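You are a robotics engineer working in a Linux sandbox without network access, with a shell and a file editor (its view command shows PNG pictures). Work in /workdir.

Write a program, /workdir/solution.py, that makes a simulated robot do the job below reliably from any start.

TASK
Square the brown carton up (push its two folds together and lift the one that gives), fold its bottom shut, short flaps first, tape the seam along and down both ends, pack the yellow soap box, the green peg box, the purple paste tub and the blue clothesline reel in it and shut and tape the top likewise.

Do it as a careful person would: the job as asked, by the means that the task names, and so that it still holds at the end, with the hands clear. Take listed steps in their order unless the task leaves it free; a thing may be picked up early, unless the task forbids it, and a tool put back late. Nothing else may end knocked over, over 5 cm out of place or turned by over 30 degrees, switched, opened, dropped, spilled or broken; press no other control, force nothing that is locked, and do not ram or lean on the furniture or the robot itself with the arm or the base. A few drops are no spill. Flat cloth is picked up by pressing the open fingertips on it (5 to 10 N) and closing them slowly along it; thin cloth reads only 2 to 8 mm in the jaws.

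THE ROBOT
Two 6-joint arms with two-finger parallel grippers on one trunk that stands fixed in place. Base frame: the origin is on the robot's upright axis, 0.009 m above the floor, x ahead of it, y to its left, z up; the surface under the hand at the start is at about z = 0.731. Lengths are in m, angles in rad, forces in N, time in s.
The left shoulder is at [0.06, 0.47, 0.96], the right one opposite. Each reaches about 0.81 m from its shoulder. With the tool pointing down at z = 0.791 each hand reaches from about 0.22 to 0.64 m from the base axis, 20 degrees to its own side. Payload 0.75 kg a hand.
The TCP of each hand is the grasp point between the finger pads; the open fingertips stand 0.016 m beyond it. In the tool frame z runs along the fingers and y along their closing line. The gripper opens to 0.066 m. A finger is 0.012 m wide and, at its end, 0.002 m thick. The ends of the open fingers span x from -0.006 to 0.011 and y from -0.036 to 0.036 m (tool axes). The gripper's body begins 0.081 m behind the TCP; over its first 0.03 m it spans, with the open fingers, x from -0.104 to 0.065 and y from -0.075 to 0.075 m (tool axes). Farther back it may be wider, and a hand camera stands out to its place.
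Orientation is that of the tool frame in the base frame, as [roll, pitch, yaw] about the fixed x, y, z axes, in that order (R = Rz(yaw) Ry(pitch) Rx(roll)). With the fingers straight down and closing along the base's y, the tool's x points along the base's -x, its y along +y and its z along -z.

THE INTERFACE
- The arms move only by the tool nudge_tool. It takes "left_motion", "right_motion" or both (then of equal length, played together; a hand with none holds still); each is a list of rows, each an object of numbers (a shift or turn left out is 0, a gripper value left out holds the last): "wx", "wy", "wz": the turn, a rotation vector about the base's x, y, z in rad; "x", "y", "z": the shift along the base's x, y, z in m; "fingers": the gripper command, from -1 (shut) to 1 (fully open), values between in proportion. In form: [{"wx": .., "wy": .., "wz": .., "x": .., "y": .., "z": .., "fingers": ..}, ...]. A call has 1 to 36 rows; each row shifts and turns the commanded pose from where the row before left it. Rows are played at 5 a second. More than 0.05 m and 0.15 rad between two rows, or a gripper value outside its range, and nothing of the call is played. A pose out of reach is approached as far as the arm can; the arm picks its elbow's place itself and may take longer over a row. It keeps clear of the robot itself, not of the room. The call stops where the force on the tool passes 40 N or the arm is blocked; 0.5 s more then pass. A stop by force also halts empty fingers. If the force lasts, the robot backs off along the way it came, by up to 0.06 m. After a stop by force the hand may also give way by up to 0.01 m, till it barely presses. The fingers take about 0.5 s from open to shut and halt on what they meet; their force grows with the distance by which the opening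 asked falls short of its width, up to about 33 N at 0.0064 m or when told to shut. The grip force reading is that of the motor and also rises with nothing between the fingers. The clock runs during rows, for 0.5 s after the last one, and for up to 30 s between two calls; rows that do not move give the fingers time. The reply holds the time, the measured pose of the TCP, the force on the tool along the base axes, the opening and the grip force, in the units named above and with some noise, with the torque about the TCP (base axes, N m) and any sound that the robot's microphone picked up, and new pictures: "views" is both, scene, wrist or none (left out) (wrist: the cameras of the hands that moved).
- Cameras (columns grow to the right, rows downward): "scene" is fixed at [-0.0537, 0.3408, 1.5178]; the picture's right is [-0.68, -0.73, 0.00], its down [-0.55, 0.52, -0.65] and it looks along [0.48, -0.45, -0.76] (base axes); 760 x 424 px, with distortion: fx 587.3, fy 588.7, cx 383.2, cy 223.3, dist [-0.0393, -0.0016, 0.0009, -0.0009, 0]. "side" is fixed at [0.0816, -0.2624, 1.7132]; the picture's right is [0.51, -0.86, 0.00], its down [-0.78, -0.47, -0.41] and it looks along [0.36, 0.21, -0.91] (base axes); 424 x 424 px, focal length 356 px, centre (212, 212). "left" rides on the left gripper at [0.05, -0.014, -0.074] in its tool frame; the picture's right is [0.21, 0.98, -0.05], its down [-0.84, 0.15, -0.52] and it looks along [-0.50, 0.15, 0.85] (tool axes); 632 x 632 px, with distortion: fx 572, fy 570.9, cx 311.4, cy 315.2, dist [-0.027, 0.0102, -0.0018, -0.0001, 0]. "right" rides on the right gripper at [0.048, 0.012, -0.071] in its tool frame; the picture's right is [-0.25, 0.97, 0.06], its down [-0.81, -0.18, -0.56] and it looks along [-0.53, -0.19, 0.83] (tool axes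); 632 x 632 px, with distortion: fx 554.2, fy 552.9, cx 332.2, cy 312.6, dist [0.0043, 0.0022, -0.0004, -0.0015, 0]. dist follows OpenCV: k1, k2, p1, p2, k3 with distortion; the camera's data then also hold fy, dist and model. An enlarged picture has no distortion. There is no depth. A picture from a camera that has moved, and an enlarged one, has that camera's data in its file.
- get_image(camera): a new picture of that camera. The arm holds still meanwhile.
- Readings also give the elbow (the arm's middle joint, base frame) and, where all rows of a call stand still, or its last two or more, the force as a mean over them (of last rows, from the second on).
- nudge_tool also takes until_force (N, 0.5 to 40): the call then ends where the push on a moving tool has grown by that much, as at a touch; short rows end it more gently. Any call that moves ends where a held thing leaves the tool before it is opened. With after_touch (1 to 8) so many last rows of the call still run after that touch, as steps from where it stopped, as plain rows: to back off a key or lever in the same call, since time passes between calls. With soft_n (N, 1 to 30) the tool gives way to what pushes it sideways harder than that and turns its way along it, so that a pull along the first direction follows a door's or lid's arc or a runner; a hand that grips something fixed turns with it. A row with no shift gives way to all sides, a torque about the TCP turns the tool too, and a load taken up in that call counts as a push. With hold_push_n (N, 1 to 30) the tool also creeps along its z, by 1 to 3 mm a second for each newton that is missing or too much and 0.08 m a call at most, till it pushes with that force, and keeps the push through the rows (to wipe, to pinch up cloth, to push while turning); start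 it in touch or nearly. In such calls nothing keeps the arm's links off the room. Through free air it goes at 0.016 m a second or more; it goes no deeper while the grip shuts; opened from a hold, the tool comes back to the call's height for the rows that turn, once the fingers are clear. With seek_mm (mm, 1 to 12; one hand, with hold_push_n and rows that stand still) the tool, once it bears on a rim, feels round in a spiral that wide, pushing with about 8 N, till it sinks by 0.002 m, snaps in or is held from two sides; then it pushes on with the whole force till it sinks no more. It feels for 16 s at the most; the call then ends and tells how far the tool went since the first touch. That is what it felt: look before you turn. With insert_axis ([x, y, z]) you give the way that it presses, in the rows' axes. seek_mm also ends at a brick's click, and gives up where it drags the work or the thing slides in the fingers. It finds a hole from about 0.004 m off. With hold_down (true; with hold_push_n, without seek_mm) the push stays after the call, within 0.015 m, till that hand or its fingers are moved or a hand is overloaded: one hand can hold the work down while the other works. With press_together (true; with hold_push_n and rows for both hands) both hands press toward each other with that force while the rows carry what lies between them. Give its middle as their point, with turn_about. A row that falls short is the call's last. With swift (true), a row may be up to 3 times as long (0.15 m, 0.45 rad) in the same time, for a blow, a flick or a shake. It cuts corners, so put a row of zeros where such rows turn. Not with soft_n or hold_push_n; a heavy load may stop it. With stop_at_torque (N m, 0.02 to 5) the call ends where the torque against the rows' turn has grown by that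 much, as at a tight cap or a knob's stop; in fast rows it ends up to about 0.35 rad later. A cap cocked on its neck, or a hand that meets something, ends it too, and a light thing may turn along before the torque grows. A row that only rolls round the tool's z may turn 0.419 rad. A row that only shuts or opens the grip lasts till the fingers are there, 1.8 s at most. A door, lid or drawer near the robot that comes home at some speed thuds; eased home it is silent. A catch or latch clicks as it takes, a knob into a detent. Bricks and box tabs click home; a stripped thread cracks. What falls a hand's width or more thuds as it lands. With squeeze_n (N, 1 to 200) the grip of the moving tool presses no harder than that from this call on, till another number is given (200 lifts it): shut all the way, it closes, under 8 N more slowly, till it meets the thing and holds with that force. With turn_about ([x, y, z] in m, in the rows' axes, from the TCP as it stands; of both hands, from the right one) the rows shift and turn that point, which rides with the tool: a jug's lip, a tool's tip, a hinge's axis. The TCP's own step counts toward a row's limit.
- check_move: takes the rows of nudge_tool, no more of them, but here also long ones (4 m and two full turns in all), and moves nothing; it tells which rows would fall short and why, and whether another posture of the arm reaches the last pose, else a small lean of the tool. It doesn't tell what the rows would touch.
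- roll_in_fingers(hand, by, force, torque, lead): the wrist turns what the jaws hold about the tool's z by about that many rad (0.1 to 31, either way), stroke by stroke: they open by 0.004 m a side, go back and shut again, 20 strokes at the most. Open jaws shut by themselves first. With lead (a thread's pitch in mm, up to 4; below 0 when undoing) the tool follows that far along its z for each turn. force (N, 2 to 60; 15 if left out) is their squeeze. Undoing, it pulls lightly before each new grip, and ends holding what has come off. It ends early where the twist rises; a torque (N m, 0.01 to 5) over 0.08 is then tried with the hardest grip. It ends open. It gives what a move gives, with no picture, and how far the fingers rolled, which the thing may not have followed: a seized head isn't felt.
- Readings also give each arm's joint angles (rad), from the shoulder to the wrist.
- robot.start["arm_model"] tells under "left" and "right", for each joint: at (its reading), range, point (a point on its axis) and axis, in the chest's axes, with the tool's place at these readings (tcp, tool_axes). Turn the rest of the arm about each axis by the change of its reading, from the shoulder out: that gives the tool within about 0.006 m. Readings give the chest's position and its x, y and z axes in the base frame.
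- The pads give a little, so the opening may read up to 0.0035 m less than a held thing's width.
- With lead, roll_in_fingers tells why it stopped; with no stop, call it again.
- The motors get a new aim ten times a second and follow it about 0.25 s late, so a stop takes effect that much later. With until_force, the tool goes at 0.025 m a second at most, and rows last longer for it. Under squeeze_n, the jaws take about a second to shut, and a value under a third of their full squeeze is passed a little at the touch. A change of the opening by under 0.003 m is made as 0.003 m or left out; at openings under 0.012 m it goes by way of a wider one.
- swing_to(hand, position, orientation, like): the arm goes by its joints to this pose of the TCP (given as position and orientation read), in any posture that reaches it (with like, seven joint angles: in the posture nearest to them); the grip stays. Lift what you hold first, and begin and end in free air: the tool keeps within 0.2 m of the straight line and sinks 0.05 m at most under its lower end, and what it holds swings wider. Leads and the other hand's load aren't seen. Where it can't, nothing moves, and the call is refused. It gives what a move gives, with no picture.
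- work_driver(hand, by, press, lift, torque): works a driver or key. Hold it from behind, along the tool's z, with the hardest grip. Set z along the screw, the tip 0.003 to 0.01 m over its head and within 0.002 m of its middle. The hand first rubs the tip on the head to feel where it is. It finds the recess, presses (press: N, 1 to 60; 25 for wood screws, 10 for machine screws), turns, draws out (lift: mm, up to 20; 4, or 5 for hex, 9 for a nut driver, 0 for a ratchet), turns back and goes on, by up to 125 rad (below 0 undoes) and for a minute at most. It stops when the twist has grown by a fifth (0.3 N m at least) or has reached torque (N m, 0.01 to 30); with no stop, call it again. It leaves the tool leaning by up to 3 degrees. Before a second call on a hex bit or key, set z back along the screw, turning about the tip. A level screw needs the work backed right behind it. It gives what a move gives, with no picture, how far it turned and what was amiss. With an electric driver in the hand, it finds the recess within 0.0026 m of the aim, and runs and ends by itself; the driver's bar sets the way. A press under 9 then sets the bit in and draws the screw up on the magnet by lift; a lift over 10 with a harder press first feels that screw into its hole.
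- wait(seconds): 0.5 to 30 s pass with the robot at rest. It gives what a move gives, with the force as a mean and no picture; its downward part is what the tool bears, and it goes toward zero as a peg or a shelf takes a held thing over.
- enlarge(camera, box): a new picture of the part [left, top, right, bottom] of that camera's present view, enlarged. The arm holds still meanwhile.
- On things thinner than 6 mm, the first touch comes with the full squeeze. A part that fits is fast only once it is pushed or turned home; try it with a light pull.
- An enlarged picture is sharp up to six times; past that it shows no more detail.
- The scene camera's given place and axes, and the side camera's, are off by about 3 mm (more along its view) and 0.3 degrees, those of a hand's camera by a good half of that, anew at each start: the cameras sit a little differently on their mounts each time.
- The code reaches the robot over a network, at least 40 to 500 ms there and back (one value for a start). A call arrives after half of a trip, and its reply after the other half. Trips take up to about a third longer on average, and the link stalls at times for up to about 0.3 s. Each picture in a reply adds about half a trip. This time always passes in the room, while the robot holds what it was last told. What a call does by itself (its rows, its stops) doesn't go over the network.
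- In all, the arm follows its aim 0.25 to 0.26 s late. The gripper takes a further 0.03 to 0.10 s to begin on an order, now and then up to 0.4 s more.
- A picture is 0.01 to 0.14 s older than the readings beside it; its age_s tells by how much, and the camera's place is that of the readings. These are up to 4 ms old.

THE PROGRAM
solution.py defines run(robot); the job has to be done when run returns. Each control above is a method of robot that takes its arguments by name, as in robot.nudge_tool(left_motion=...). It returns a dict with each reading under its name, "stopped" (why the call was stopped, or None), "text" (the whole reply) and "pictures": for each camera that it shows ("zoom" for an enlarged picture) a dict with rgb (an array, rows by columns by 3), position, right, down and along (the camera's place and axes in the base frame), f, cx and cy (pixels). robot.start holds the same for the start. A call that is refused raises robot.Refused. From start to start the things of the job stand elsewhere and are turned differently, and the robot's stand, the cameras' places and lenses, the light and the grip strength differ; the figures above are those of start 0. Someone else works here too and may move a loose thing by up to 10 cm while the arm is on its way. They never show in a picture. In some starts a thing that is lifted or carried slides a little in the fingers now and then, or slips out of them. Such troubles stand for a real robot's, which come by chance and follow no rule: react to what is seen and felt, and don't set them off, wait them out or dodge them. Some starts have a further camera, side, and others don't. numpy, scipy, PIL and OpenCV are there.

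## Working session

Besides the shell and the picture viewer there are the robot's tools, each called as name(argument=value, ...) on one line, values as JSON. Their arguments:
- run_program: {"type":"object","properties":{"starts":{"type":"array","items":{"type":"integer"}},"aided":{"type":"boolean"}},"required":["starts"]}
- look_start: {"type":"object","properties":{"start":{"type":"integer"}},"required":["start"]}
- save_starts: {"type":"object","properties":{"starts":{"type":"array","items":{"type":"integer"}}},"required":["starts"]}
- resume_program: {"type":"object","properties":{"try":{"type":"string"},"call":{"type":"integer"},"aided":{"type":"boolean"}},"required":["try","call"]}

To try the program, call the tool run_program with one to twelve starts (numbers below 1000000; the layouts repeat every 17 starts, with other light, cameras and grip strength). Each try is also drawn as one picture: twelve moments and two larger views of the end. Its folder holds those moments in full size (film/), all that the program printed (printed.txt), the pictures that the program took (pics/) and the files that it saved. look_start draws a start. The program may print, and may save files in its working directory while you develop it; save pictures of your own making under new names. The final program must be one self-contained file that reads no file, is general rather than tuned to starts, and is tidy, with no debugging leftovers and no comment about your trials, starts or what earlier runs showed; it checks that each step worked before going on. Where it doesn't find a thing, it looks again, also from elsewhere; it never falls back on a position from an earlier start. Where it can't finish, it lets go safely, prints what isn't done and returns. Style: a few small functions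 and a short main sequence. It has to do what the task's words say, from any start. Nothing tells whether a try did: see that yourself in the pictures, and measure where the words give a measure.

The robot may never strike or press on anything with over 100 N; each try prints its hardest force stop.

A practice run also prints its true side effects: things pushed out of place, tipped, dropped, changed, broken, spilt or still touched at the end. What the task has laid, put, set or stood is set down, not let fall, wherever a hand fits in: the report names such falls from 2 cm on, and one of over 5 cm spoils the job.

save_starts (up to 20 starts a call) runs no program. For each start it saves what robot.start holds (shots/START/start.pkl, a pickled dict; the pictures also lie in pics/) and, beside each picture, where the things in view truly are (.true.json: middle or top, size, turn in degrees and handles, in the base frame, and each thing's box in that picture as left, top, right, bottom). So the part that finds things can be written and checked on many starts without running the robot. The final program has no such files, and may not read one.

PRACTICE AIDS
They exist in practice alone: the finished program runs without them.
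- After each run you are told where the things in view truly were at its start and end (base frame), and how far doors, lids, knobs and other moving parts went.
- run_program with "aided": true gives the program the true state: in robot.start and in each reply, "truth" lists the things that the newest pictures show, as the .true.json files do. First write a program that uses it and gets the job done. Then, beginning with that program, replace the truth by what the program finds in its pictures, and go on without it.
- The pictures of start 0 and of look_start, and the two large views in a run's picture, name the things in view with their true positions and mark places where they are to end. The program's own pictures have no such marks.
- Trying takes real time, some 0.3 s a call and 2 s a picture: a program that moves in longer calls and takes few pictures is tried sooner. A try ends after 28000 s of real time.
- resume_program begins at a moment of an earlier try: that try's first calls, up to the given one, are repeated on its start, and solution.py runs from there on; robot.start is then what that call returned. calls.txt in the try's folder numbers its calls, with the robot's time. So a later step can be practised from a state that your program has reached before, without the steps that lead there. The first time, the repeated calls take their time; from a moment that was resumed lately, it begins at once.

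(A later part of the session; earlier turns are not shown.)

View /tmp/m.jpg

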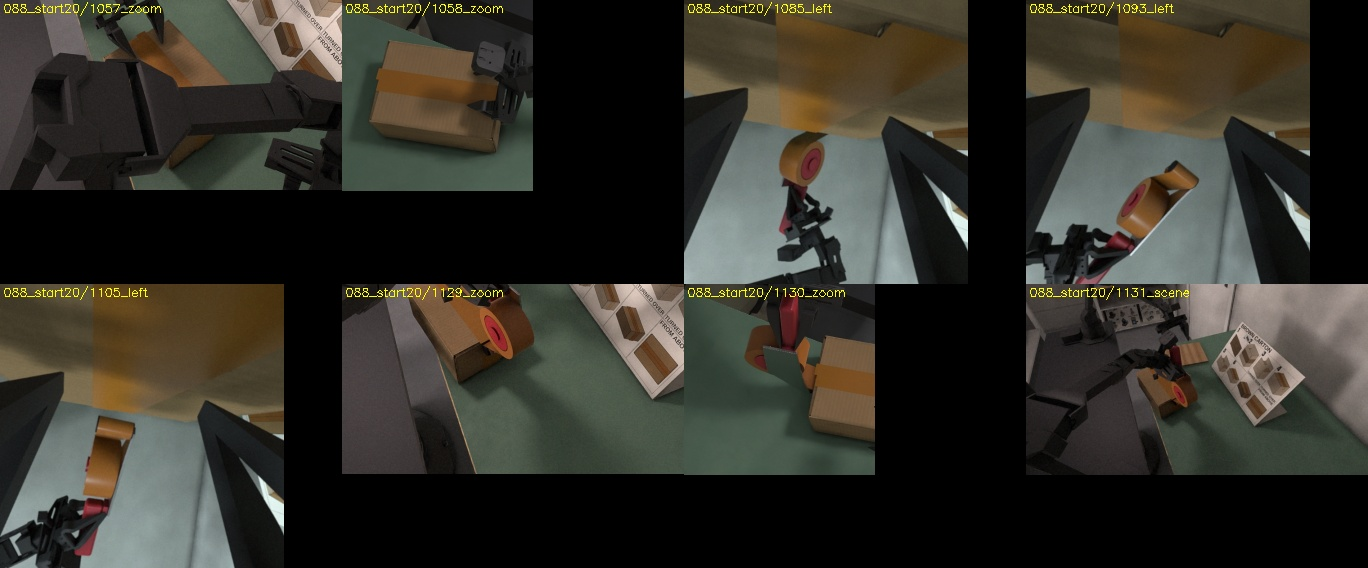

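```bash
cd /workdir && wc dev/core.py dev/vision.py dev/job1.py dev/job2.py dev/job3.py && cat dev/core.py
```

```text
  446  2695 21175 dev/core.py
  517  3428 28752 dev/vision.py
  125   867  6713 dev/job1.py
  415  2626 20280 dev/job2.py
  180   992  8268 dev/job3.py
 1683 10608 85188 total
from contextlib import suppress
from functools import partial
from itertools import product

import cv2
import numpy as np
from numpy.linalg import inv, norm
from scipy import ndimage
from scipy.spatial.transform import Rotation

# ---------------------------------------------------------------- geometry

X, Y, Z = np.eye(3)
NONE = np.zeros(3)
HANDS = ('left', 'right')


class Failed(Exception):
    """A step could not be done or did not work."""


def vec(*values):
    return np.array(values, float)


def unit(v):
    return np.asarray(v, float) / norm(v, axis=-1, keepdims=True)


def shorten(v, length):
    return v * length / max(length, norm(v))


def rot(axis, degrees):
    return Rotation.from_rotvec(unit(axis) * np.radians(degrees)).as_matrix()


def rotvec(R):
    return Rotation.from_matrix(R).as_rotvec()


def pose(p=(0, 0, 0), R=np.eye(3)):
    """4 x 4 transforms from positions and rotations."""
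    T = np.zeros(np.broadcast_shapes(np.shape(p)[:-1], np.shape(R)[:-2]) + (4, 4))
    T[..., :3, :3], T[..., :3, 3], T[..., 3, 3] = R, p, 1
    return T


def place(T, points):
    return np.asarray(points, float) @ T[:3, :3].T + T[:3, 3]


def aim(azimuth, down, roll=0):
    """Tool axes with the fingers toward `azimuth` and `down` degrees below level; at roll 0 its x is underneath."""
    return rot(Z, azimuth) @ rot(Y, 90 + down) @ rot(Z, roll)


def tip_at(p, R):
    """The tool pose that has the fingertips at p."""
    return pose(np.asarray(p, float) - .016 * R[:, 2], R)


def heading(T):
    return np.degrees(np.arctan2(-T[0, 1], T[1, 1]))


def level(T, height):
    """The upright pose over or under T at the given height."""
    return pose((*T[:2, 3], height), rot(Z, heading(T)))


def blend(A, B, s):
    """Poses at the fractions s of the straight way from A to B."""
    s = np.asarray(s, float)[:, None]
    turn = Rotation.from_rotvec(s * rotvec(B[:3, :3] @ A[:3, :3].T)).as_matrix()
    return pose(A[:3, 3] + s * (B[:3, 3] - A[:3, 3]), turn @ A[:3, :3])


def block(T, low, high):
    """An obstacle: the box between two corners, given in the frame T."""
    return T @ pose((vec(*low) + high) / 2), (vec(*high) - low) / 2


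def block_distance(points, blocks):
    """Signed distance from each point to the nearest block; one with only a radius and a half height is a cylinder."""
    best = np.full(points.shape[:-1], 1.)
    for T, half in blocks:
        d = np.abs((points - T[:3, 3]) @ T[:3, :3])
        d = (d if len(half) == 3 else np.stack([norm(d[..., :2], axis=-1), d[..., 2]], -1)) - half
        best = np.minimum(best, norm(np.maximum(d, 0), axis=-1) + np.minimum(d.max(-1), 0))
    return best


# ---------------------------------------------------------------- arms

UPPER, FORE, HAND, CRANK = .3058, .3, .1998, .1966
LIMITS = np.array([[-3., -1.78, .12, -3., -1.79, -3.], [3., 1.19, 3.05, 3., 2.15, 3.]])
FRICTION = vec(.005, .0085, .0085, .0016, .0025, .004)
SOFTNESS = vec(.0125, .006, .006, .0125, .0125, .035)
PALM = np.array([[x, y, -.098, .021] for x in (-.012, .012) for y in (-.056, -.02, .02, .056)]
                + [[x, y, -.09, .012] for x in (-.018, .018) for y in (-.068, .068)]
                + [[-.092, 0, -.112, .033], [-.05, 0, -.125, .025], [0, 0, -.135, .038], [0, 0, -.17, .036]])
FINGER = np.array([[0, .002, .011, .005], [0, .005, -.002, .009], [0, .007, -.02, .014],
                   [-.015, .009, -.043, .016], [.015, .009, -.043, .016], [0, .008, -.068, .02]])


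def turn_about(axis, angles):
    return Rotation.from_rotvec(np.reshape(angles, (-1, 1)) * axis).as_matrix().reshape(np.shape(angles) + (3, 3))


class Arm:
    """Kinematics, droop and outline of one arm, and where it was last sent."""

    def __init__(self, name):
        self.name = name
        self.side = 1 if name == 'left' else -1
        self.shoulder = vec(.06, .47 * self.side, .96)
        self.signs = vec(-self.side, 1, 1, -self.side, 1, -self.side)
        self.q = self.sent = self.sure = None
        self.offset, self.lead = np.zeros(6), np.zeros(6)
        self.opening, self.push, self.push_at = .066, NONE, .016 * Z
        self.load, self.mass, self.mass_at = np.zeros((0, 4)), 0., NONE

    def links(self, q):
        """Tool pose, elbow and wrist at the joint angles q."""
        base = turn_about(Z, q[..., 0])
        elbow = self.shoulder + UPPER * (base @ turn_about(Y, q[..., 1] + CRANK))[..., 2]
        fore = base @ turn_about(Y, q[..., 1] + q[..., 2])
        wrist = elbow + FORE * fore[..., 2]
        R = fore @ turn_about(Z, q[..., 3]) @ turn_about(Y, q[..., 4]) @ turn_about(Z, q[..., 5])
        return pose(wrist + HAND * R[..., 2], R), elbow, wrist

    def tool(self, q=None):
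        return self.links(self.q if q is None else q)[0]

    def postures(self, T):
        """Both wrist postures for each tool pose; NaN where it is out of reach."""
        d = T[..., :3, 3] - HAND * T[..., :3, 2] - self.shoulder
        r = norm(d, axis=-1)
        near = np.clip(r, .1, UPPER + FORE - .004)
        waist, slope = np.arctan2(d[..., 1], d[..., 0]), np.arccos(d[..., 2] / r)
        upper = slope - np.arccos((UPPER ** 2 + near ** 2 - FORE ** 2) / (2 * UPPER * near)) - CRANK
        fore = slope + np.arccos((FORE ** 2 + near ** 2 - UPPER ** 2) / (2 * FORE * near))
        M = np.swapaxes(turn_about(Z, waist) @ turn_about(Y, fore), -1, -2) @ T[..., :3, :3]
        bend = np.where(r == near, np.arccos(np.clip(M[..., 2, 2], -1, 1)), np.nan)
        return np.stack([np.stack([waist, upper, fore - upper, np.arctan2(s * M[..., 1, 2], s * M[..., 0, 2]), s * bend,
                                   np.arctan2(s * M[..., 2, 1], -s * M[..., 2, 0])], -1) for s in (1, -1)], -2)

    def trace(self, poses, q):
        """The joint path that follows the poses without a jump from q on, or None."""
        options = self.postures(poses)
        if np.isnan(options).any():
            return None
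        path = []
        for pair in options:
            steps = (pair - q + np.pi) % (2 * np.pi) - np.pi
            q = q + steps[np.argmin(np.abs(steps).sum(1))]
            path.append(q)
        path = np.array(path)
        return path if (path > LIMITS[0]).all() and (path < LIMITS[1]).all() else None

    def droop(self, q):
        """How far the soft joints yield to the weight of the arm and its load, and to its push."""
        T, elbow, wrist = self.links(q + 1e-5 * np.eye(7, 6))
        own = .027 * elbow[:, 2] + .033 * wrist[:, 2] + .007 * T[:, 2, 2]
        work = 9.81 * self.mass * T[:, 2] @ np.r_[self.mass_at, 1] + T[:, :3] @ np.r_[self.push_at, 1] @ self.push
        return ((own[6] - own[:6]) + SOFTNESS * (work[6] - work[:6])) / 1e-5

    def give(self):
        """The matrix of how far the point of push yields to a newton."""
        points = self.tool(self.q + 1e-5 * np.eye(7, 6))[:, :3] @ np.r_[self.push_at, 1]
        J = (points[:6] - points[6]).T / 1e-5
        return J * SOFTNESS @ J.T

    def strain(self, q):
        """The torque with which the load's weight would swivel it between the pads."""
        R = self.tool(q)[..., :3, :3]
        return 9.81 * self.mass * R[..., 2, :] @ np.cross(Y, self.mass_at - .01 * Z)

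    def balls(self, q, opening=None):
        """Centres and radii of balls that cover the fingers, the hand, its load and the arm."""
        half = (self.opening if opening is None else opening) / 2
        fingers = [(FINGER + [0, half, 0, 0]) * [1, s, 1, 1] for s in (1, -1)]
        local = np.vstack(fingers + [PALM, [[.052, -.013 * self.side, -.078, .016]], self.load])
        T, elbow, wrist = self.links(np.atleast_2d(q))
        centres = np.einsum('nij,kj->nki', T[:, :3, :3], local[:, :3]) + T[:, None, :3, 3]
        s = np.linspace(0, 1, 7)[:, None]
        limbs = [wrist[:, None] * (1 - s) + elbow[:, None] * s, elbow[:, None] * (1 - s[1:]) + self.shoulder * s[1:]]
        return np.concatenate([centres] + limbs, 1), np.r_[local[:, 3], np.full(11, .04), .06, .08]


def gap(balls, blocks, other=None):
    """Least clearance, at each point of a path, from the blocks, from the own upper arm and from other balls."""
    def apart(a, b):
        return (norm(a[0][:, :, None] - b[0][:, None], axis=-1) - a[1][:, None] - b[1]).min((1, 2))

    centres, radii = balls
    own = apart((centres[:, :-13], radii[:-13]), (centres[:, -5::2], radii[-5::2])) - .04
    least = np.minimum((block_distance(centres, blocks) - radii).min(1), own)
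    return least if other is None else np.minimum(least, apart(balls, other) - .01)


def fine(strokes):
    """Cuts the hands' equally long lists of poses into short steps; also gives the indices of the corners."""
    out = {hand: [poses[0][None]] for hand, poses in strokes.items()}
    corners = [0]
    for i in range(1, len(next(iter(strokes.values())))):
        size = max(max(norm(s[i][:3, 3] - s[i - 1][:3, 3]) / .012,
                       norm(rotvec(s[i][:3, :3] @ s[i - 1][:3, :3].T)) / .06) for s in strokes.values())
        n = int(size) + 1
        for hand, s in strokes.items():
            out[hand].append(blend(s[i - 1], s[i], np.arange(1, n + 1) / n))
        corners.append(corners[-1] + n)
    return {hand: np.concatenate(parts) for hand, parts in out.items()}, corners


class Motion:
    """Plans and plays the motions of both arms."""

    def __init__(self, robot):
        self.robot = robot
        self.reply, self.heard = robot.start, ''
        self.arms = {hand: Arm(hand) for hand in HANDS}
        self.random = np.random.default_rng(0)
        for hand in HANDS:
            self.resync(hand)

    def call(self, name, **arguments):
        reply = getattr(self.robot, name)(**arguments)
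        if 'left_position' in reply:
            self.reply = reply
        self.heard += str(reply.get('heard', ''))
        return reply

    def rest(self, seconds):
        for _ in range(seconds // 20):
            self.call('wait', seconds=20)

    def reading(self, hand):
        return pose(self.reply[hand + '_position'], Rotation.from_euler('xyz', self.reply[hand + '_orientation']).as_matrix())

    def joints(self, hand):
        """The true joint angles: the readings corrected by the motors' offsets."""
        arm = self.arms[hand]
        return np.delete(self.reply[hand + '_joint angles'], 2) * arm.signs + arm.offset

    def measured(self, hand):
        return self.arms[hand].tool(self.joints(hand))

    def force(self, hand):
        return vec(*self.reply[hand + '_ft_force'])

    def width(self, hand):
        return self.reply[hand + '_grip_width']

    def tool(self, hand):
        return self.arms[hand].tool()

    def other(self, hand):
        arm = self.arms[HANDS[hand == 'left']]
        return arm.balls(arm.q)

    def resync(self, hand):
        """After a stop the arm's command is what holds it where it was measured."""
        arm = self.arms[hand]
        arm.q, arm.lead, arm.push = self.joints(hand), np.zeros(6), NONE
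        arm.sent, arm.sure = arm.tool(arm.q - arm.offset - arm.droop(arm.q)), False

    def swing(self, hand, q):
        """Sends an arm in free air outright to a nearby posture. False if that was refused or stopped."""
        arm = self.arms[hand]
        motors = q - arm.offset - arm.droop(q)
        T = arm.tool(motors)
        try:
            reply = self.call('swing_to', hand=hand, position=T[:3, 3].tolist(),
                              orientation=Rotation.from_matrix(T[:3, :3]).as_euler('xyz').tolist(),
                              like=np.insert(motors * arm.signs, 2, 0).tolist())
        except self.robot.Refused:
            return False
        arm.q, arm.sent, arm.lead, arm.sure = q, T, np.zeros(6), True
        if reply['stopped']:
            self.resync(hand)
        return arm.sure

    def play(self, paths, corners=None, speed=.2, grip=None, push=None, **options):
        """Plays equally long joint paths, leading them by the joints' droop and friction. False if it was stopped."""
        cost = 1e-6
        for hand, path in paths.items():
            T = self.arms[hand].tool(path)
            turn = norm(rotvec(T[1:, :3, :3] @ np.swapaxes(T[:-1, :3, :3], 1, 2)), axis=1)
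            shift = norm(np.diff(T[:, :3, 3], axis=0), axis=1)
            cost = np.maximum(cost, np.max([shift / min(speed / 5, .034), turn / min(speed * 1.2, .1),
                                            np.abs(np.diff(path, axis=0)).max(1) / .12], 0))
        pushes = {hand: (self.arms[hand].push, (push or {}).get(hand, self.arms[hand].push)) for hand in paths}
        cost = np.maximum(cost, max(norm(b - a) for a, b in pushes.values()) / 2.5 / len(cost))
        clock = np.r_[0, np.cumsum(cost)]
        marks = clock[[0, -1] if corners is None else corners]
        ticks = np.concatenate([np.linspace(a, b, int(b - a) + 2)[1:] for a, b in zip(marks, marks[1:])])
        for part in np.array_split(ticks, (len(ticks) + 35) // 36):
            rows = {hand + '_motion': [] for hand in paths}
            for (hand, path), tick in product(paths.items(), part):
                self.arms[hand].push = np.average(pushes[hand], 0, (clock[-1] - tick, tick))
                q = np.array([np.interp(tick, clock, joint) for joint in path.T])
                rows[hand + '_motion'].append(self.row(hand, q, (grip or {}).get(hand)))
            reply = self.call('nudge_tool', **rows, **options)
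            if reply['stopped'] or 'out of reach' in reply['text']:
                for hand in paths:
                    self.resync(hand)
                return False
        return True

    def row(self, hand, q, opening):
        """The row of nudge_tool that takes the arm on to q."""
        arm = self.arms[hand]
        arm.lead = np.clip(arm.lead + .7 * (q - arm.q), -FRICTION, FRICTION)
        T = arm.tool(q - arm.offset - arm.droop(q) + arm.lead)
        shift, turn = shorten(T[:3, 3] - arm.sent[:3, 3], .049), shorten(rotvec(T[:3, :3] @ arm.sent[:3, :3].T), .149)
        row = dict(zip(('x', 'y', 'z', 'wx', 'wy', 'wz'), map(float, np.r_[shift, turn])))
        arm.q, arm.sent = q, pose(arm.sent[:3, 3] + shift, Rotation.from_rotvec(turn).as_matrix() @ arm.sent[:3, :3])
        if opening is not None:
            arm.opening, row['fingers'] = opening, float(np.clip(opening / .033 - 1, -1, 1))
        return row

    def move(self, strokes, speed=.12, **options):
        """Straight moves through the given poses, both hands in step. False if it was stopped."""
        count = max(map(len, strokes.values()))
        poses, corners = fine({hand: [self.tool(hand), *s] + [s[-1]] * (count - len(s)) for hand, s in strokes.items()})
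        paths = {hand: self.arms[hand].trace(poses[hand], self.arms[hand].q) for hand in poses}
        if any(path is None for path in paths.values()):
            raise Failed('a pose is out of reach')
        return self.play(paths, corners, speed, **options)

    def press(self, push, **options):
        """Changes the forces with which the hands push where they stand."""
        return self.move({hand: [self.tool(hand)] for hand in push}, push=push, **options)

    def leave(self, hand, T, *shifts):
        """Ends a hand's push and moves it away by the shifts, which are given in the axes of T."""
        if self.arms[hand].push.any():
            self.press({hand: NONE})
        self.move({hand: [pose(T[:3, :3] @ shift) @ self.tool(hand) for shift in shifts]})

    def lag(self, hand):
        """From where the point of push is to where it should be."""
        at = self.arms[hand].push_at
        return place(self.tool(hand), at) - place(self.measured(hand), at)

    def follow(self, strokes, limit=8., speed=.06, bear=NONE, **options):
        """Moves pose by pose with the force `bear`, and across it with a limited push that makes up for the lag."""
        across = np.eye(3) - np.outer(bear, bear) / max(bear @ bear, 1e-9)
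        for i in range(max(map(len, strokes.values()))):
            push = {}
            for hand in strokes:
                arm = self.arms[hand]
                more = np.linalg.solve(arm.give() + .0012 * np.eye(3), across @ self.lag(hand))
                push[hand] = bear + shorten(across @ (arm.push + more), limit)
            if not self.move({hand: [s[min(i, len(s) - 1)]] for hand, s in strokes.items()}, speed, push=push, **options):
                return False
        return True

    def grip(self, openings, **options):
        rows = {hand + '_motion': [self.row(hand, self.arms[hand].q, w) for _ in range(3)] for hand, w in openings.items()}
        if self.call('nudge_tool', **rows, **options)['stopped']:
            for hand in openings:
                self.arms[hand].sure = False

    def choose(self, hand, candidates, blocks, opening=None, other=None, enough=.025, from_here=False):
        """Of (cost, stroke) pairs, the stroke that the arm follows best; gives its cost, poses and joint path."""
        arm, best = self.arms[hand], (np.inf, None, None)
        for cost, stroke in sorted(candidates, key=lambda c: c[0]):
            if cost >= best[0]:
                break
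            poses = fine({hand: [arm.tool()] * from_here + stroke})[0][hand]
            for q in [arm.q] if from_here else arm.postures(poses[0]):
                path = arm.trace(poses, q)
                if path is None:
                    continue
                total = (cost + 20 * max(0, .15 - np.min([path - LIMITS[0], LIMITS[1] - path]))
                         + 4 * max(0, np.abs(np.diff(path, axis=0)).max(initial=0) - .2) + .05 * np.abs(q - arm.q).max()
                         + 20 * max(0, .3 - np.abs(path[:, 4]).min())
                         + 100 * max(0, norm(arm.links(path)[2] - arm.shoulder, axis=1).max() - .58))
                if total < best[0]:
                    total += 200 * max(0, enough - gap(arm.balls(path, opening), blocks, other).min())
                if total < best[0]:
                    best = total, stroke, path
        return best

    def swept(self, hand, poses):
        """The balls that an arm fills on its way through the poses."""
        arm = self.arms[hand]
        path = arm.trace(fine({hand: [arm.tool()] + poses})[0][hand], arm.q)
        centres, radii = arm.balls(arm.q if path is None else path[::3])
        return centres.reshape(1, -1, 3), np.tile(radii, len(centres)) - .01

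    def route(self, hand, goal, blocks):
        """A joint path to the posture `goal` that keeps clear of the blocks and the other arm and spares the grip."""
        arm, other = self.arms[hand], self.other(hand)
        ends = np.array([arm.q, goal])
        spare, strains = gap(arm.balls(ends), blocks, other), np.r_[-.13, .13, arm.strain(ends)]

        def line(a, b):
            return np.linspace(a, b, int(np.max(np.abs(b - a) / vec(.03, .03, .04, .08, .08, .1))) + 2)

        def free(a, b):
            path = line(a, b)
            if np.ptp(np.r_[strains, arm.strain(path)]) > np.ptp(strains) + .01:
                return False
            away = np.abs((path[:, None] - ends) * vec(1, 1, 1, .4, .4, .4)).max(2)
            needed = np.minimum(.03, (spare - .003 + .06 * away).min(1))
            return all((gap(arm.balls(path[k::4]), blocks, other) > needed[k::4]).all() for k in (0, 2, 1, 3) if k < len(path))

        trees = [[(arm.q,)], [(goal,)]]
        chain = (arm.q, goal) if free(arm.q, goal) else None
        for attempt in range(1500):
            if chain:
                return np.concatenate([line(a, b) for a, b in zip(chain, chain[1:])])
            grown, far = trees[attempt % 2], trees[1 - attempt % 2]
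            q = ends[0] + np.repeat(self.random.random(2), 3) * (ends[1] - ends[0]) - vec(0, .3, .1, 0, 0, 0)
            q = np.clip(q + self.random.normal(size=6) * vec(.2, .2, .2, .3, .4, .3) * min(2.5, .5 + attempt / 80), *LIMITS)
            branch = min(grown, key=lambda b: norm(b[-1] - q) + .3 * len(b))
            q = next((p for p in (q, (q + 2 * branch[-1]) / 3) if free(branch[-1], p)), None)
            if q is not None:
                grown.append(branch + (q,))
                twig = min(far, key=lambda b: norm(b[-1] - q))
                if free(q, twig[-1]):
                    chain = (grown[-1] + twig[::-1])[::-1 if attempt % 2 else 1]
        raise Failed(f'the {hand} arm finds no free way')

    def travel(self, hand, goal, blocks, speed=.2):
        """Takes the arm through free air to the posture `goal`; it swings by its joints where the wrist is straight."""
        arm = self.arms[hand]

        def cover(part):
            if abs(part[0, 4]) < .15 and all(self.swing(hand, q) for q in part[::-8][::-1]):
                return True
            return self.play({hand: np.vstack([arm.q, part[np.abs(part - arm.q).sum(1).argmin():]])}, speed=speed)

        for _ in range(3):
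            path = self.route(hand, goal, blocks)
            parts = np.split(path, np.flatnonzero(np.diff(np.abs(path[:, 4]) < .15)) + 1)
            if all(map(cover, parts)) and np.abs(self.joints(hand) - goal).max() < .8:
                if not arm.sure:
                    self.swing(hand, goal)
                return
            self.resync(hand)
        raise Failed(f'the {hand} arm does not get to its place')
```

```bash
cd /workdir && cat dev/job1.py && cat dev/e1.py && cat dev/stub dev/build.py dev/patch.py dev/l
```

```text
from vision import *

# ---------------------------------------------------------------- surveying the table

def bed(carton):
    """The frame on the table amid the wall on which the carton lies; x points away from the robot."""
    return carton.T @ pose(rot(Z, carton.form[0]) @ vec(-.085, 0, -.0505) - .004 * X, rot(Y, 90))


def survey(bench):
    """Finds the things of the job, and the errors of the arms and cameras."""
    first = list(bench.first.values())
    carton = Thing('carton', carton_shape, pose(SHELF_EDGE + (.17, -.2, -.088), rot(Y, -90)), (-88, 0, 0, 0, 0, 0))
    bench.discover(carton, first, .25, range(-48, 49, 8))
    F = bed(carton)
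    bench.table = F[2, 3]
    board = Thing('board', board_shape, F @ pose((.08, .27, 0)), (.28, .183), [carton])
    leaflet = Thing('leaflet', leaflet_shape, F @ pose((.23, -.06, 0)), (), [carton, board])
    bench.discover(board, first, .15, range(-30, 31, 10))
    bench.discover(leaflet, first, .14, range(-24, 25, 6))
    carton.rivals = [board]
    bench.find('right', carton, .1, range(-24, 25, 8))
    views = []
    for hand, (turn, roll, down, distance) in product(HANDS, ((35, 90, 55, .4), (0, 160, 45, .4), (-35, -90, 55, .4),
                                                              (0, -30, 65, .28), (20, 45, 50, .28), (0, 0, 45, .45))):
        bench.watch(hand, carton, turn, roll, down, distance)
        views.append(bench.view(hand))
    if bench.calibrate(views + [bench.view(camera, carton) for camera in bench.fixed]) < SURE:
        raise Failed('the cameras do not agree on the carton')
    F = bed(carton)
    bench.table = board.T[2, 3] = leaflet.T[2, 3] = F[2, 3]
    gun = Thing('gun', gun_shape, F @ pose((-.05, -.43, .029)))
    bench.find('right', gun, .2, range(-90, 91, 8))
    bench.find('left', board, .03, (-8, 0, 8), (.01, .01))
    views += [bench.view(camera) for camera in bench.first]
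    leaflet.fit(views, ON_TABLE)
    bench.map_table(views)
    carton.rivals = [board, gun]
    views = bench.views(board)
    for name, (shape, size) in GOODS.items():
        good, forms = Thing(name, shape, board.T @ pose(.012 * Z), size), tuple(.04 * vec(*size))
        if bench.discover(good, views, .2, range(0, 180, 15), forms) < SURE:
            bench.find('left', Thing(name, shape, board.T @ pose(.012 * Z), size), .25, range(0, 180, 15), forms)


# ---------------------------------------------------------------- squaring the carton up

def blade(side, down, slant, roll):
    """Shut fingers as a blade along a fold, leaning away from it to the side and slanted toward the robot."""
    return aim(-90 * side, down) @ rot(X, -side * slant) @ rot(Z, roll)


def stop_strokes(F):
    """The left fingertips stand on the table at the left fold, and later make way for the rising wall."""
    def stroke(x, down, slant, roll, rise):
        way = [(vec(x, .131, z + slant * 1e-4), down) for z in (.05, .012, .004)]
        way += [((x, .125, .004) + rot(X, -a) @ (0, -rise * part, .006), min(down, 138 - a)) for a, part in ((70, .5), (80, 1), (90, 1))]
        return [F @ tip_at(p, blade(1, lean, slant, roll)) for p, lean in way + [((x, .17, .07), 48), ((x, .3, .13), 48)]]
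    return [(30 * (rise - x) + slant / 30 + (70 - down) / 16, stroke(x, down, slant, roll, rise))
            for x, down, slant, roll, rise in product((0, -.035), (70, 62, 54), (0, 15, 30, 40), (-90, 90), (.01, .035))]


def lift_strokes(F, angle):
    """The right fingertips feel the table, take the right fold and, lying in its groove, lead it up and over."""
    def stroke(x, down, slant, roll):
        def fold(a):
            return vec(x, -.115, .0075) - .171 * rot(X, -max(a, angle)) @ Y
        way = [(vec(x, -.302, z), down) for z in (.05, .012, .004 + slant * 1e-4)]
        way += [(fold(0) - .016 * Y, down), (fold(0), down), (fold(14), down), (fold(14), 48)]
        way += [(fold(a), np.interp(a, (40, 90), (48, 70))) for a in range(20, 131, 10)]
        return [F @ tip_at(p, blade(-1, lean, slant, roll)) for p, lean in way]
    return [(abs(x) * 30 + slant / 30 + (down - 74) / 8, stroke(x, down, slant, roll))
            for x, down, slant, roll in product((0, -.03, .03), (74, 82, 90), (0, 15, 30), (90, -90))]


def open_walls(bench, carton):
    """Pushes the folds together, lifts the right one and holds the walls beyond square till they will stay square."""
    def squeeze(angle, force, share=1.):
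        push = F[:3, :3] @ rot(X, -angle) @ vec(0, force, min(angle / 20, 4))
        return dict(left=-share * push * (1, 1, 0), right=push)

    for _ in range(3):
        F = bed(carton)
        stop = bench.go('left', stop_strokes(F), 0, enough=.003)
        lift = bench.go('right', lift_strokes(F, carton.form[0] + 90), 0, enough=.003)
        if bench.look(carton) < .004:
            break
    bench.follow(dict(left=stop[1:2], right=lift[1:2]), 2)
    bench.follow(dict(left=stop[2:3], right=lift[2:3]), 2, .02, -14 * Z)
    stop, lift = (list(pose((.002 - bench.lag(hand)) * Z) @ stroke) for hand, stroke in zip(HANDS, (stop, lift)))
    bench.follow(dict(right=lift[3:4] * 2), 2)
    bench.move(dict(left=stop[2:3], right=lift[4:5]), .03, push=dict(squeeze(0, 8), left=squeeze(0, 6)['left'] - 6 * Z))
    bench.move(dict(right=lift[5:7]), .05)
    bench.press(squeeze(0, 16))
    bench.move(dict(left=stop[2:3], right=lift[7:10]), .05, push=squeeze(40, 14))
    bench.move(dict(left=stop[2:3], right=lift[10:12]), .05, push=squeeze(60, 16, .5))
    bench.note()  # dev
    bench.move(dict(left=stop[3:6], right=lift[12:15]), .05, push=squeeze(90, 16, 0))
    bench.move(dict(left=stop[6:]))
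    bench.note()  # dev
    bench.move(dict(right=lift[15:]), .05, push=dict(right=-8 * Z))
    bench.rest(60)
    bench.move(dict(right=lift[17:14:-1]), .05, push=dict(right=-5 * Z))
    bench.move(dict(right=[pose(.04 * Z) @ lift[14]]), .02, push=dict(right=NONE))


def square_up(bench):
    def lying_at(angle):
        carton.form = np.r_[angle - 90, carton.form[1:]]
        carton.T = F @ inv(bed(carton)) @ carton.T
        return bench.discover(carton, views, .12, (-8, 0, 8)) and carton.fit(views, (.02, .02, .01, 0, 0, .1, 8)), carton.T, carton.form

    carton = bench.things['carton']
    for _ in range(3):
        open_walls(bench, carton)
        F = bed(carton)
        carton.form[0] = 0
        carton.T = F @ inv(bed(carton)) @ carton.T
        bench.watch('left', carton, -35, down=35)
        views = bench.views(carton, False)
        _, carton.T, carton.form = max(map(lying_at, (10, 35, 60, 90)), key=lambda seen: seen[0])
        bench.show(carton, 'square')  # dev
        if abs(carton.form[0]) < 12:
            return
    raise Failed('the carton does not stay square')
from log import *
import log
from job3 import *
def exp(b):
    log.DUMP=0
    c=b.things['carton']
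    def th():
        b.call('get_image',camera='right'); K,f=b.true_carton(); return f"{f[0]+90:.0f}/{-np.degrees(np.arcsin(K[2,1])):.0f}"
    for (ll,lw),(rl,h) in product(((70,0),(56,.005)),((74,.003),(74,.0065),(74,.010),(60,.003),(60,.0065),(60,.010),(60,.0135))):
        F=bed(c); P=lambda f:dict(left=-f*F[:3,1]-3*Z,right=f*F[:3,1])
        L=b.go('left',[(s/30,[F@tip_at((0,.131,z+s*1e-4),blade(1,ll,s,r)) for z in(.04,.012,.004)]) for s,r in product((0,15,30),(-90,90))],lw,enough=.003)
        R=b.go('right',[(s/30,[F@tip_at((0,y,z),blade(-1,l,s,r)) for y,z,l in((-.302,.04,rl),(-.302,.012,rl),(-.302,.004,rl),(-.302,.004+h,rl),(-.284,.004+h,rl),(-.282,.039+h,rl),(-.282,.039+h,48))]) for s,r in product((0,15,30),(-90,90))],0,enough=.003)
        b.follow(dict(left=L[1:2],right=R[1:2]),2); b.follow(dict(left=L[2:3],right=R[2:3]),2,.02,-8*Z); l8=[b.lag(k)[2] for k in HANDS]
        b.follow(dict(left=L[2:3],right=R[2:3]),2,.02,-14*Z); l14=[b.lag(k)[2] for k in HANDS]
        L,R=(list(pose(-b.lag(k)*Z)@s) for k,s in zip(HANDS,(L,R)))
        b.press(dict(left=-3*Z)); b.follow(dict(right=R[3:4]*2),3); z0=b.lag('right')[2]
        b.move(dict(left=L[2:3],right=R[4:5]),.03,push=P(8)); o=[th(),mm(F[:3,:3].T@b.lag('left')),mm(F[:3,:3].T@b.lag('right'))]
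        b.move(dict(right=R[5:6]),.05); o+=[th()]
        if rl>70: b.move(dict(right=R[6:]),.05); o+=[th()]
        b.press(P(14)); o+=[th()]
        b.press(dict(left=NONE,right=NONE)); b.move(dict(left=L[:1],right=[pose(-.01*F[:3,1])@R[0]]))
        print('T',b.n,ll,rl,h*1e3,mm(l8+l14+[z0]),*o); c.form[0]=-88; b.look(c)
#!/bin/bash
# stub LAST TRIES : dev solution.py
cat > /workdir/solution.py <<F
import sys; sys.path.insert(0,'/workdir/dev')
from log import main
import job3
def run(robot): main(robot,job3.STEPS,${1:-None},${2:-3},${3:-0})
F
import re,sys
out=['"""Squares a flat carton up, shuts and tapes its bottom, packs the goods in it, and shuts and tapes its top."""']
for f in 'core vision job1 job2 job3'.split():
    out+=[l for l in open(f'/workdir/dev/{f}.py').read().split('\n') if not re.match(r'from \w+ import \*',l) and not l.endswith('# dev')]
s=re.sub(r'\n{4,}','\n\n\n','\n'.join(out)); open(sys.argv[1] if sys.argv[1:] else '/workdir/solution.py','w').write(s); compile(s,'s','exec'); print(s.count('\n'),'lines')
def sub(f,*pairs):
    f='/workdir/dev/'+f+'.py'; s=open(f).read()
    for a,b in zip(pairs[::2],pairs[1::2]):
        if isinstance(a,tuple):
            assert s.count(a[0])==1,(f,a[0],s.count(a[0])); i=s.index(a[0]); j=s.index(a[1],i+1) if a[1] else len(s); s=s[:i]+b+s[j:]
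        else:
            assert s.count(a)==1,(f,a,s.count(a)); s=s.replace(a,b)
    open(f,'w').write(s)
#!/bin/bash
# l RUNGLOB [from] [to] : compact log
cat /workdir/runs/$1*/log.txt | sed 's/\[[0-9]*\] rip/r/g; s/^ *//; s/ look / /; s/-0\b/0/g; s/+0.0/./g' | awk -v a=${2:-0} -v b=${3:-9999} '{if($1~/^[0-9]+$/)n=$1+0; if(n>=a&&n<=b)print}' | cut -c1-170
```

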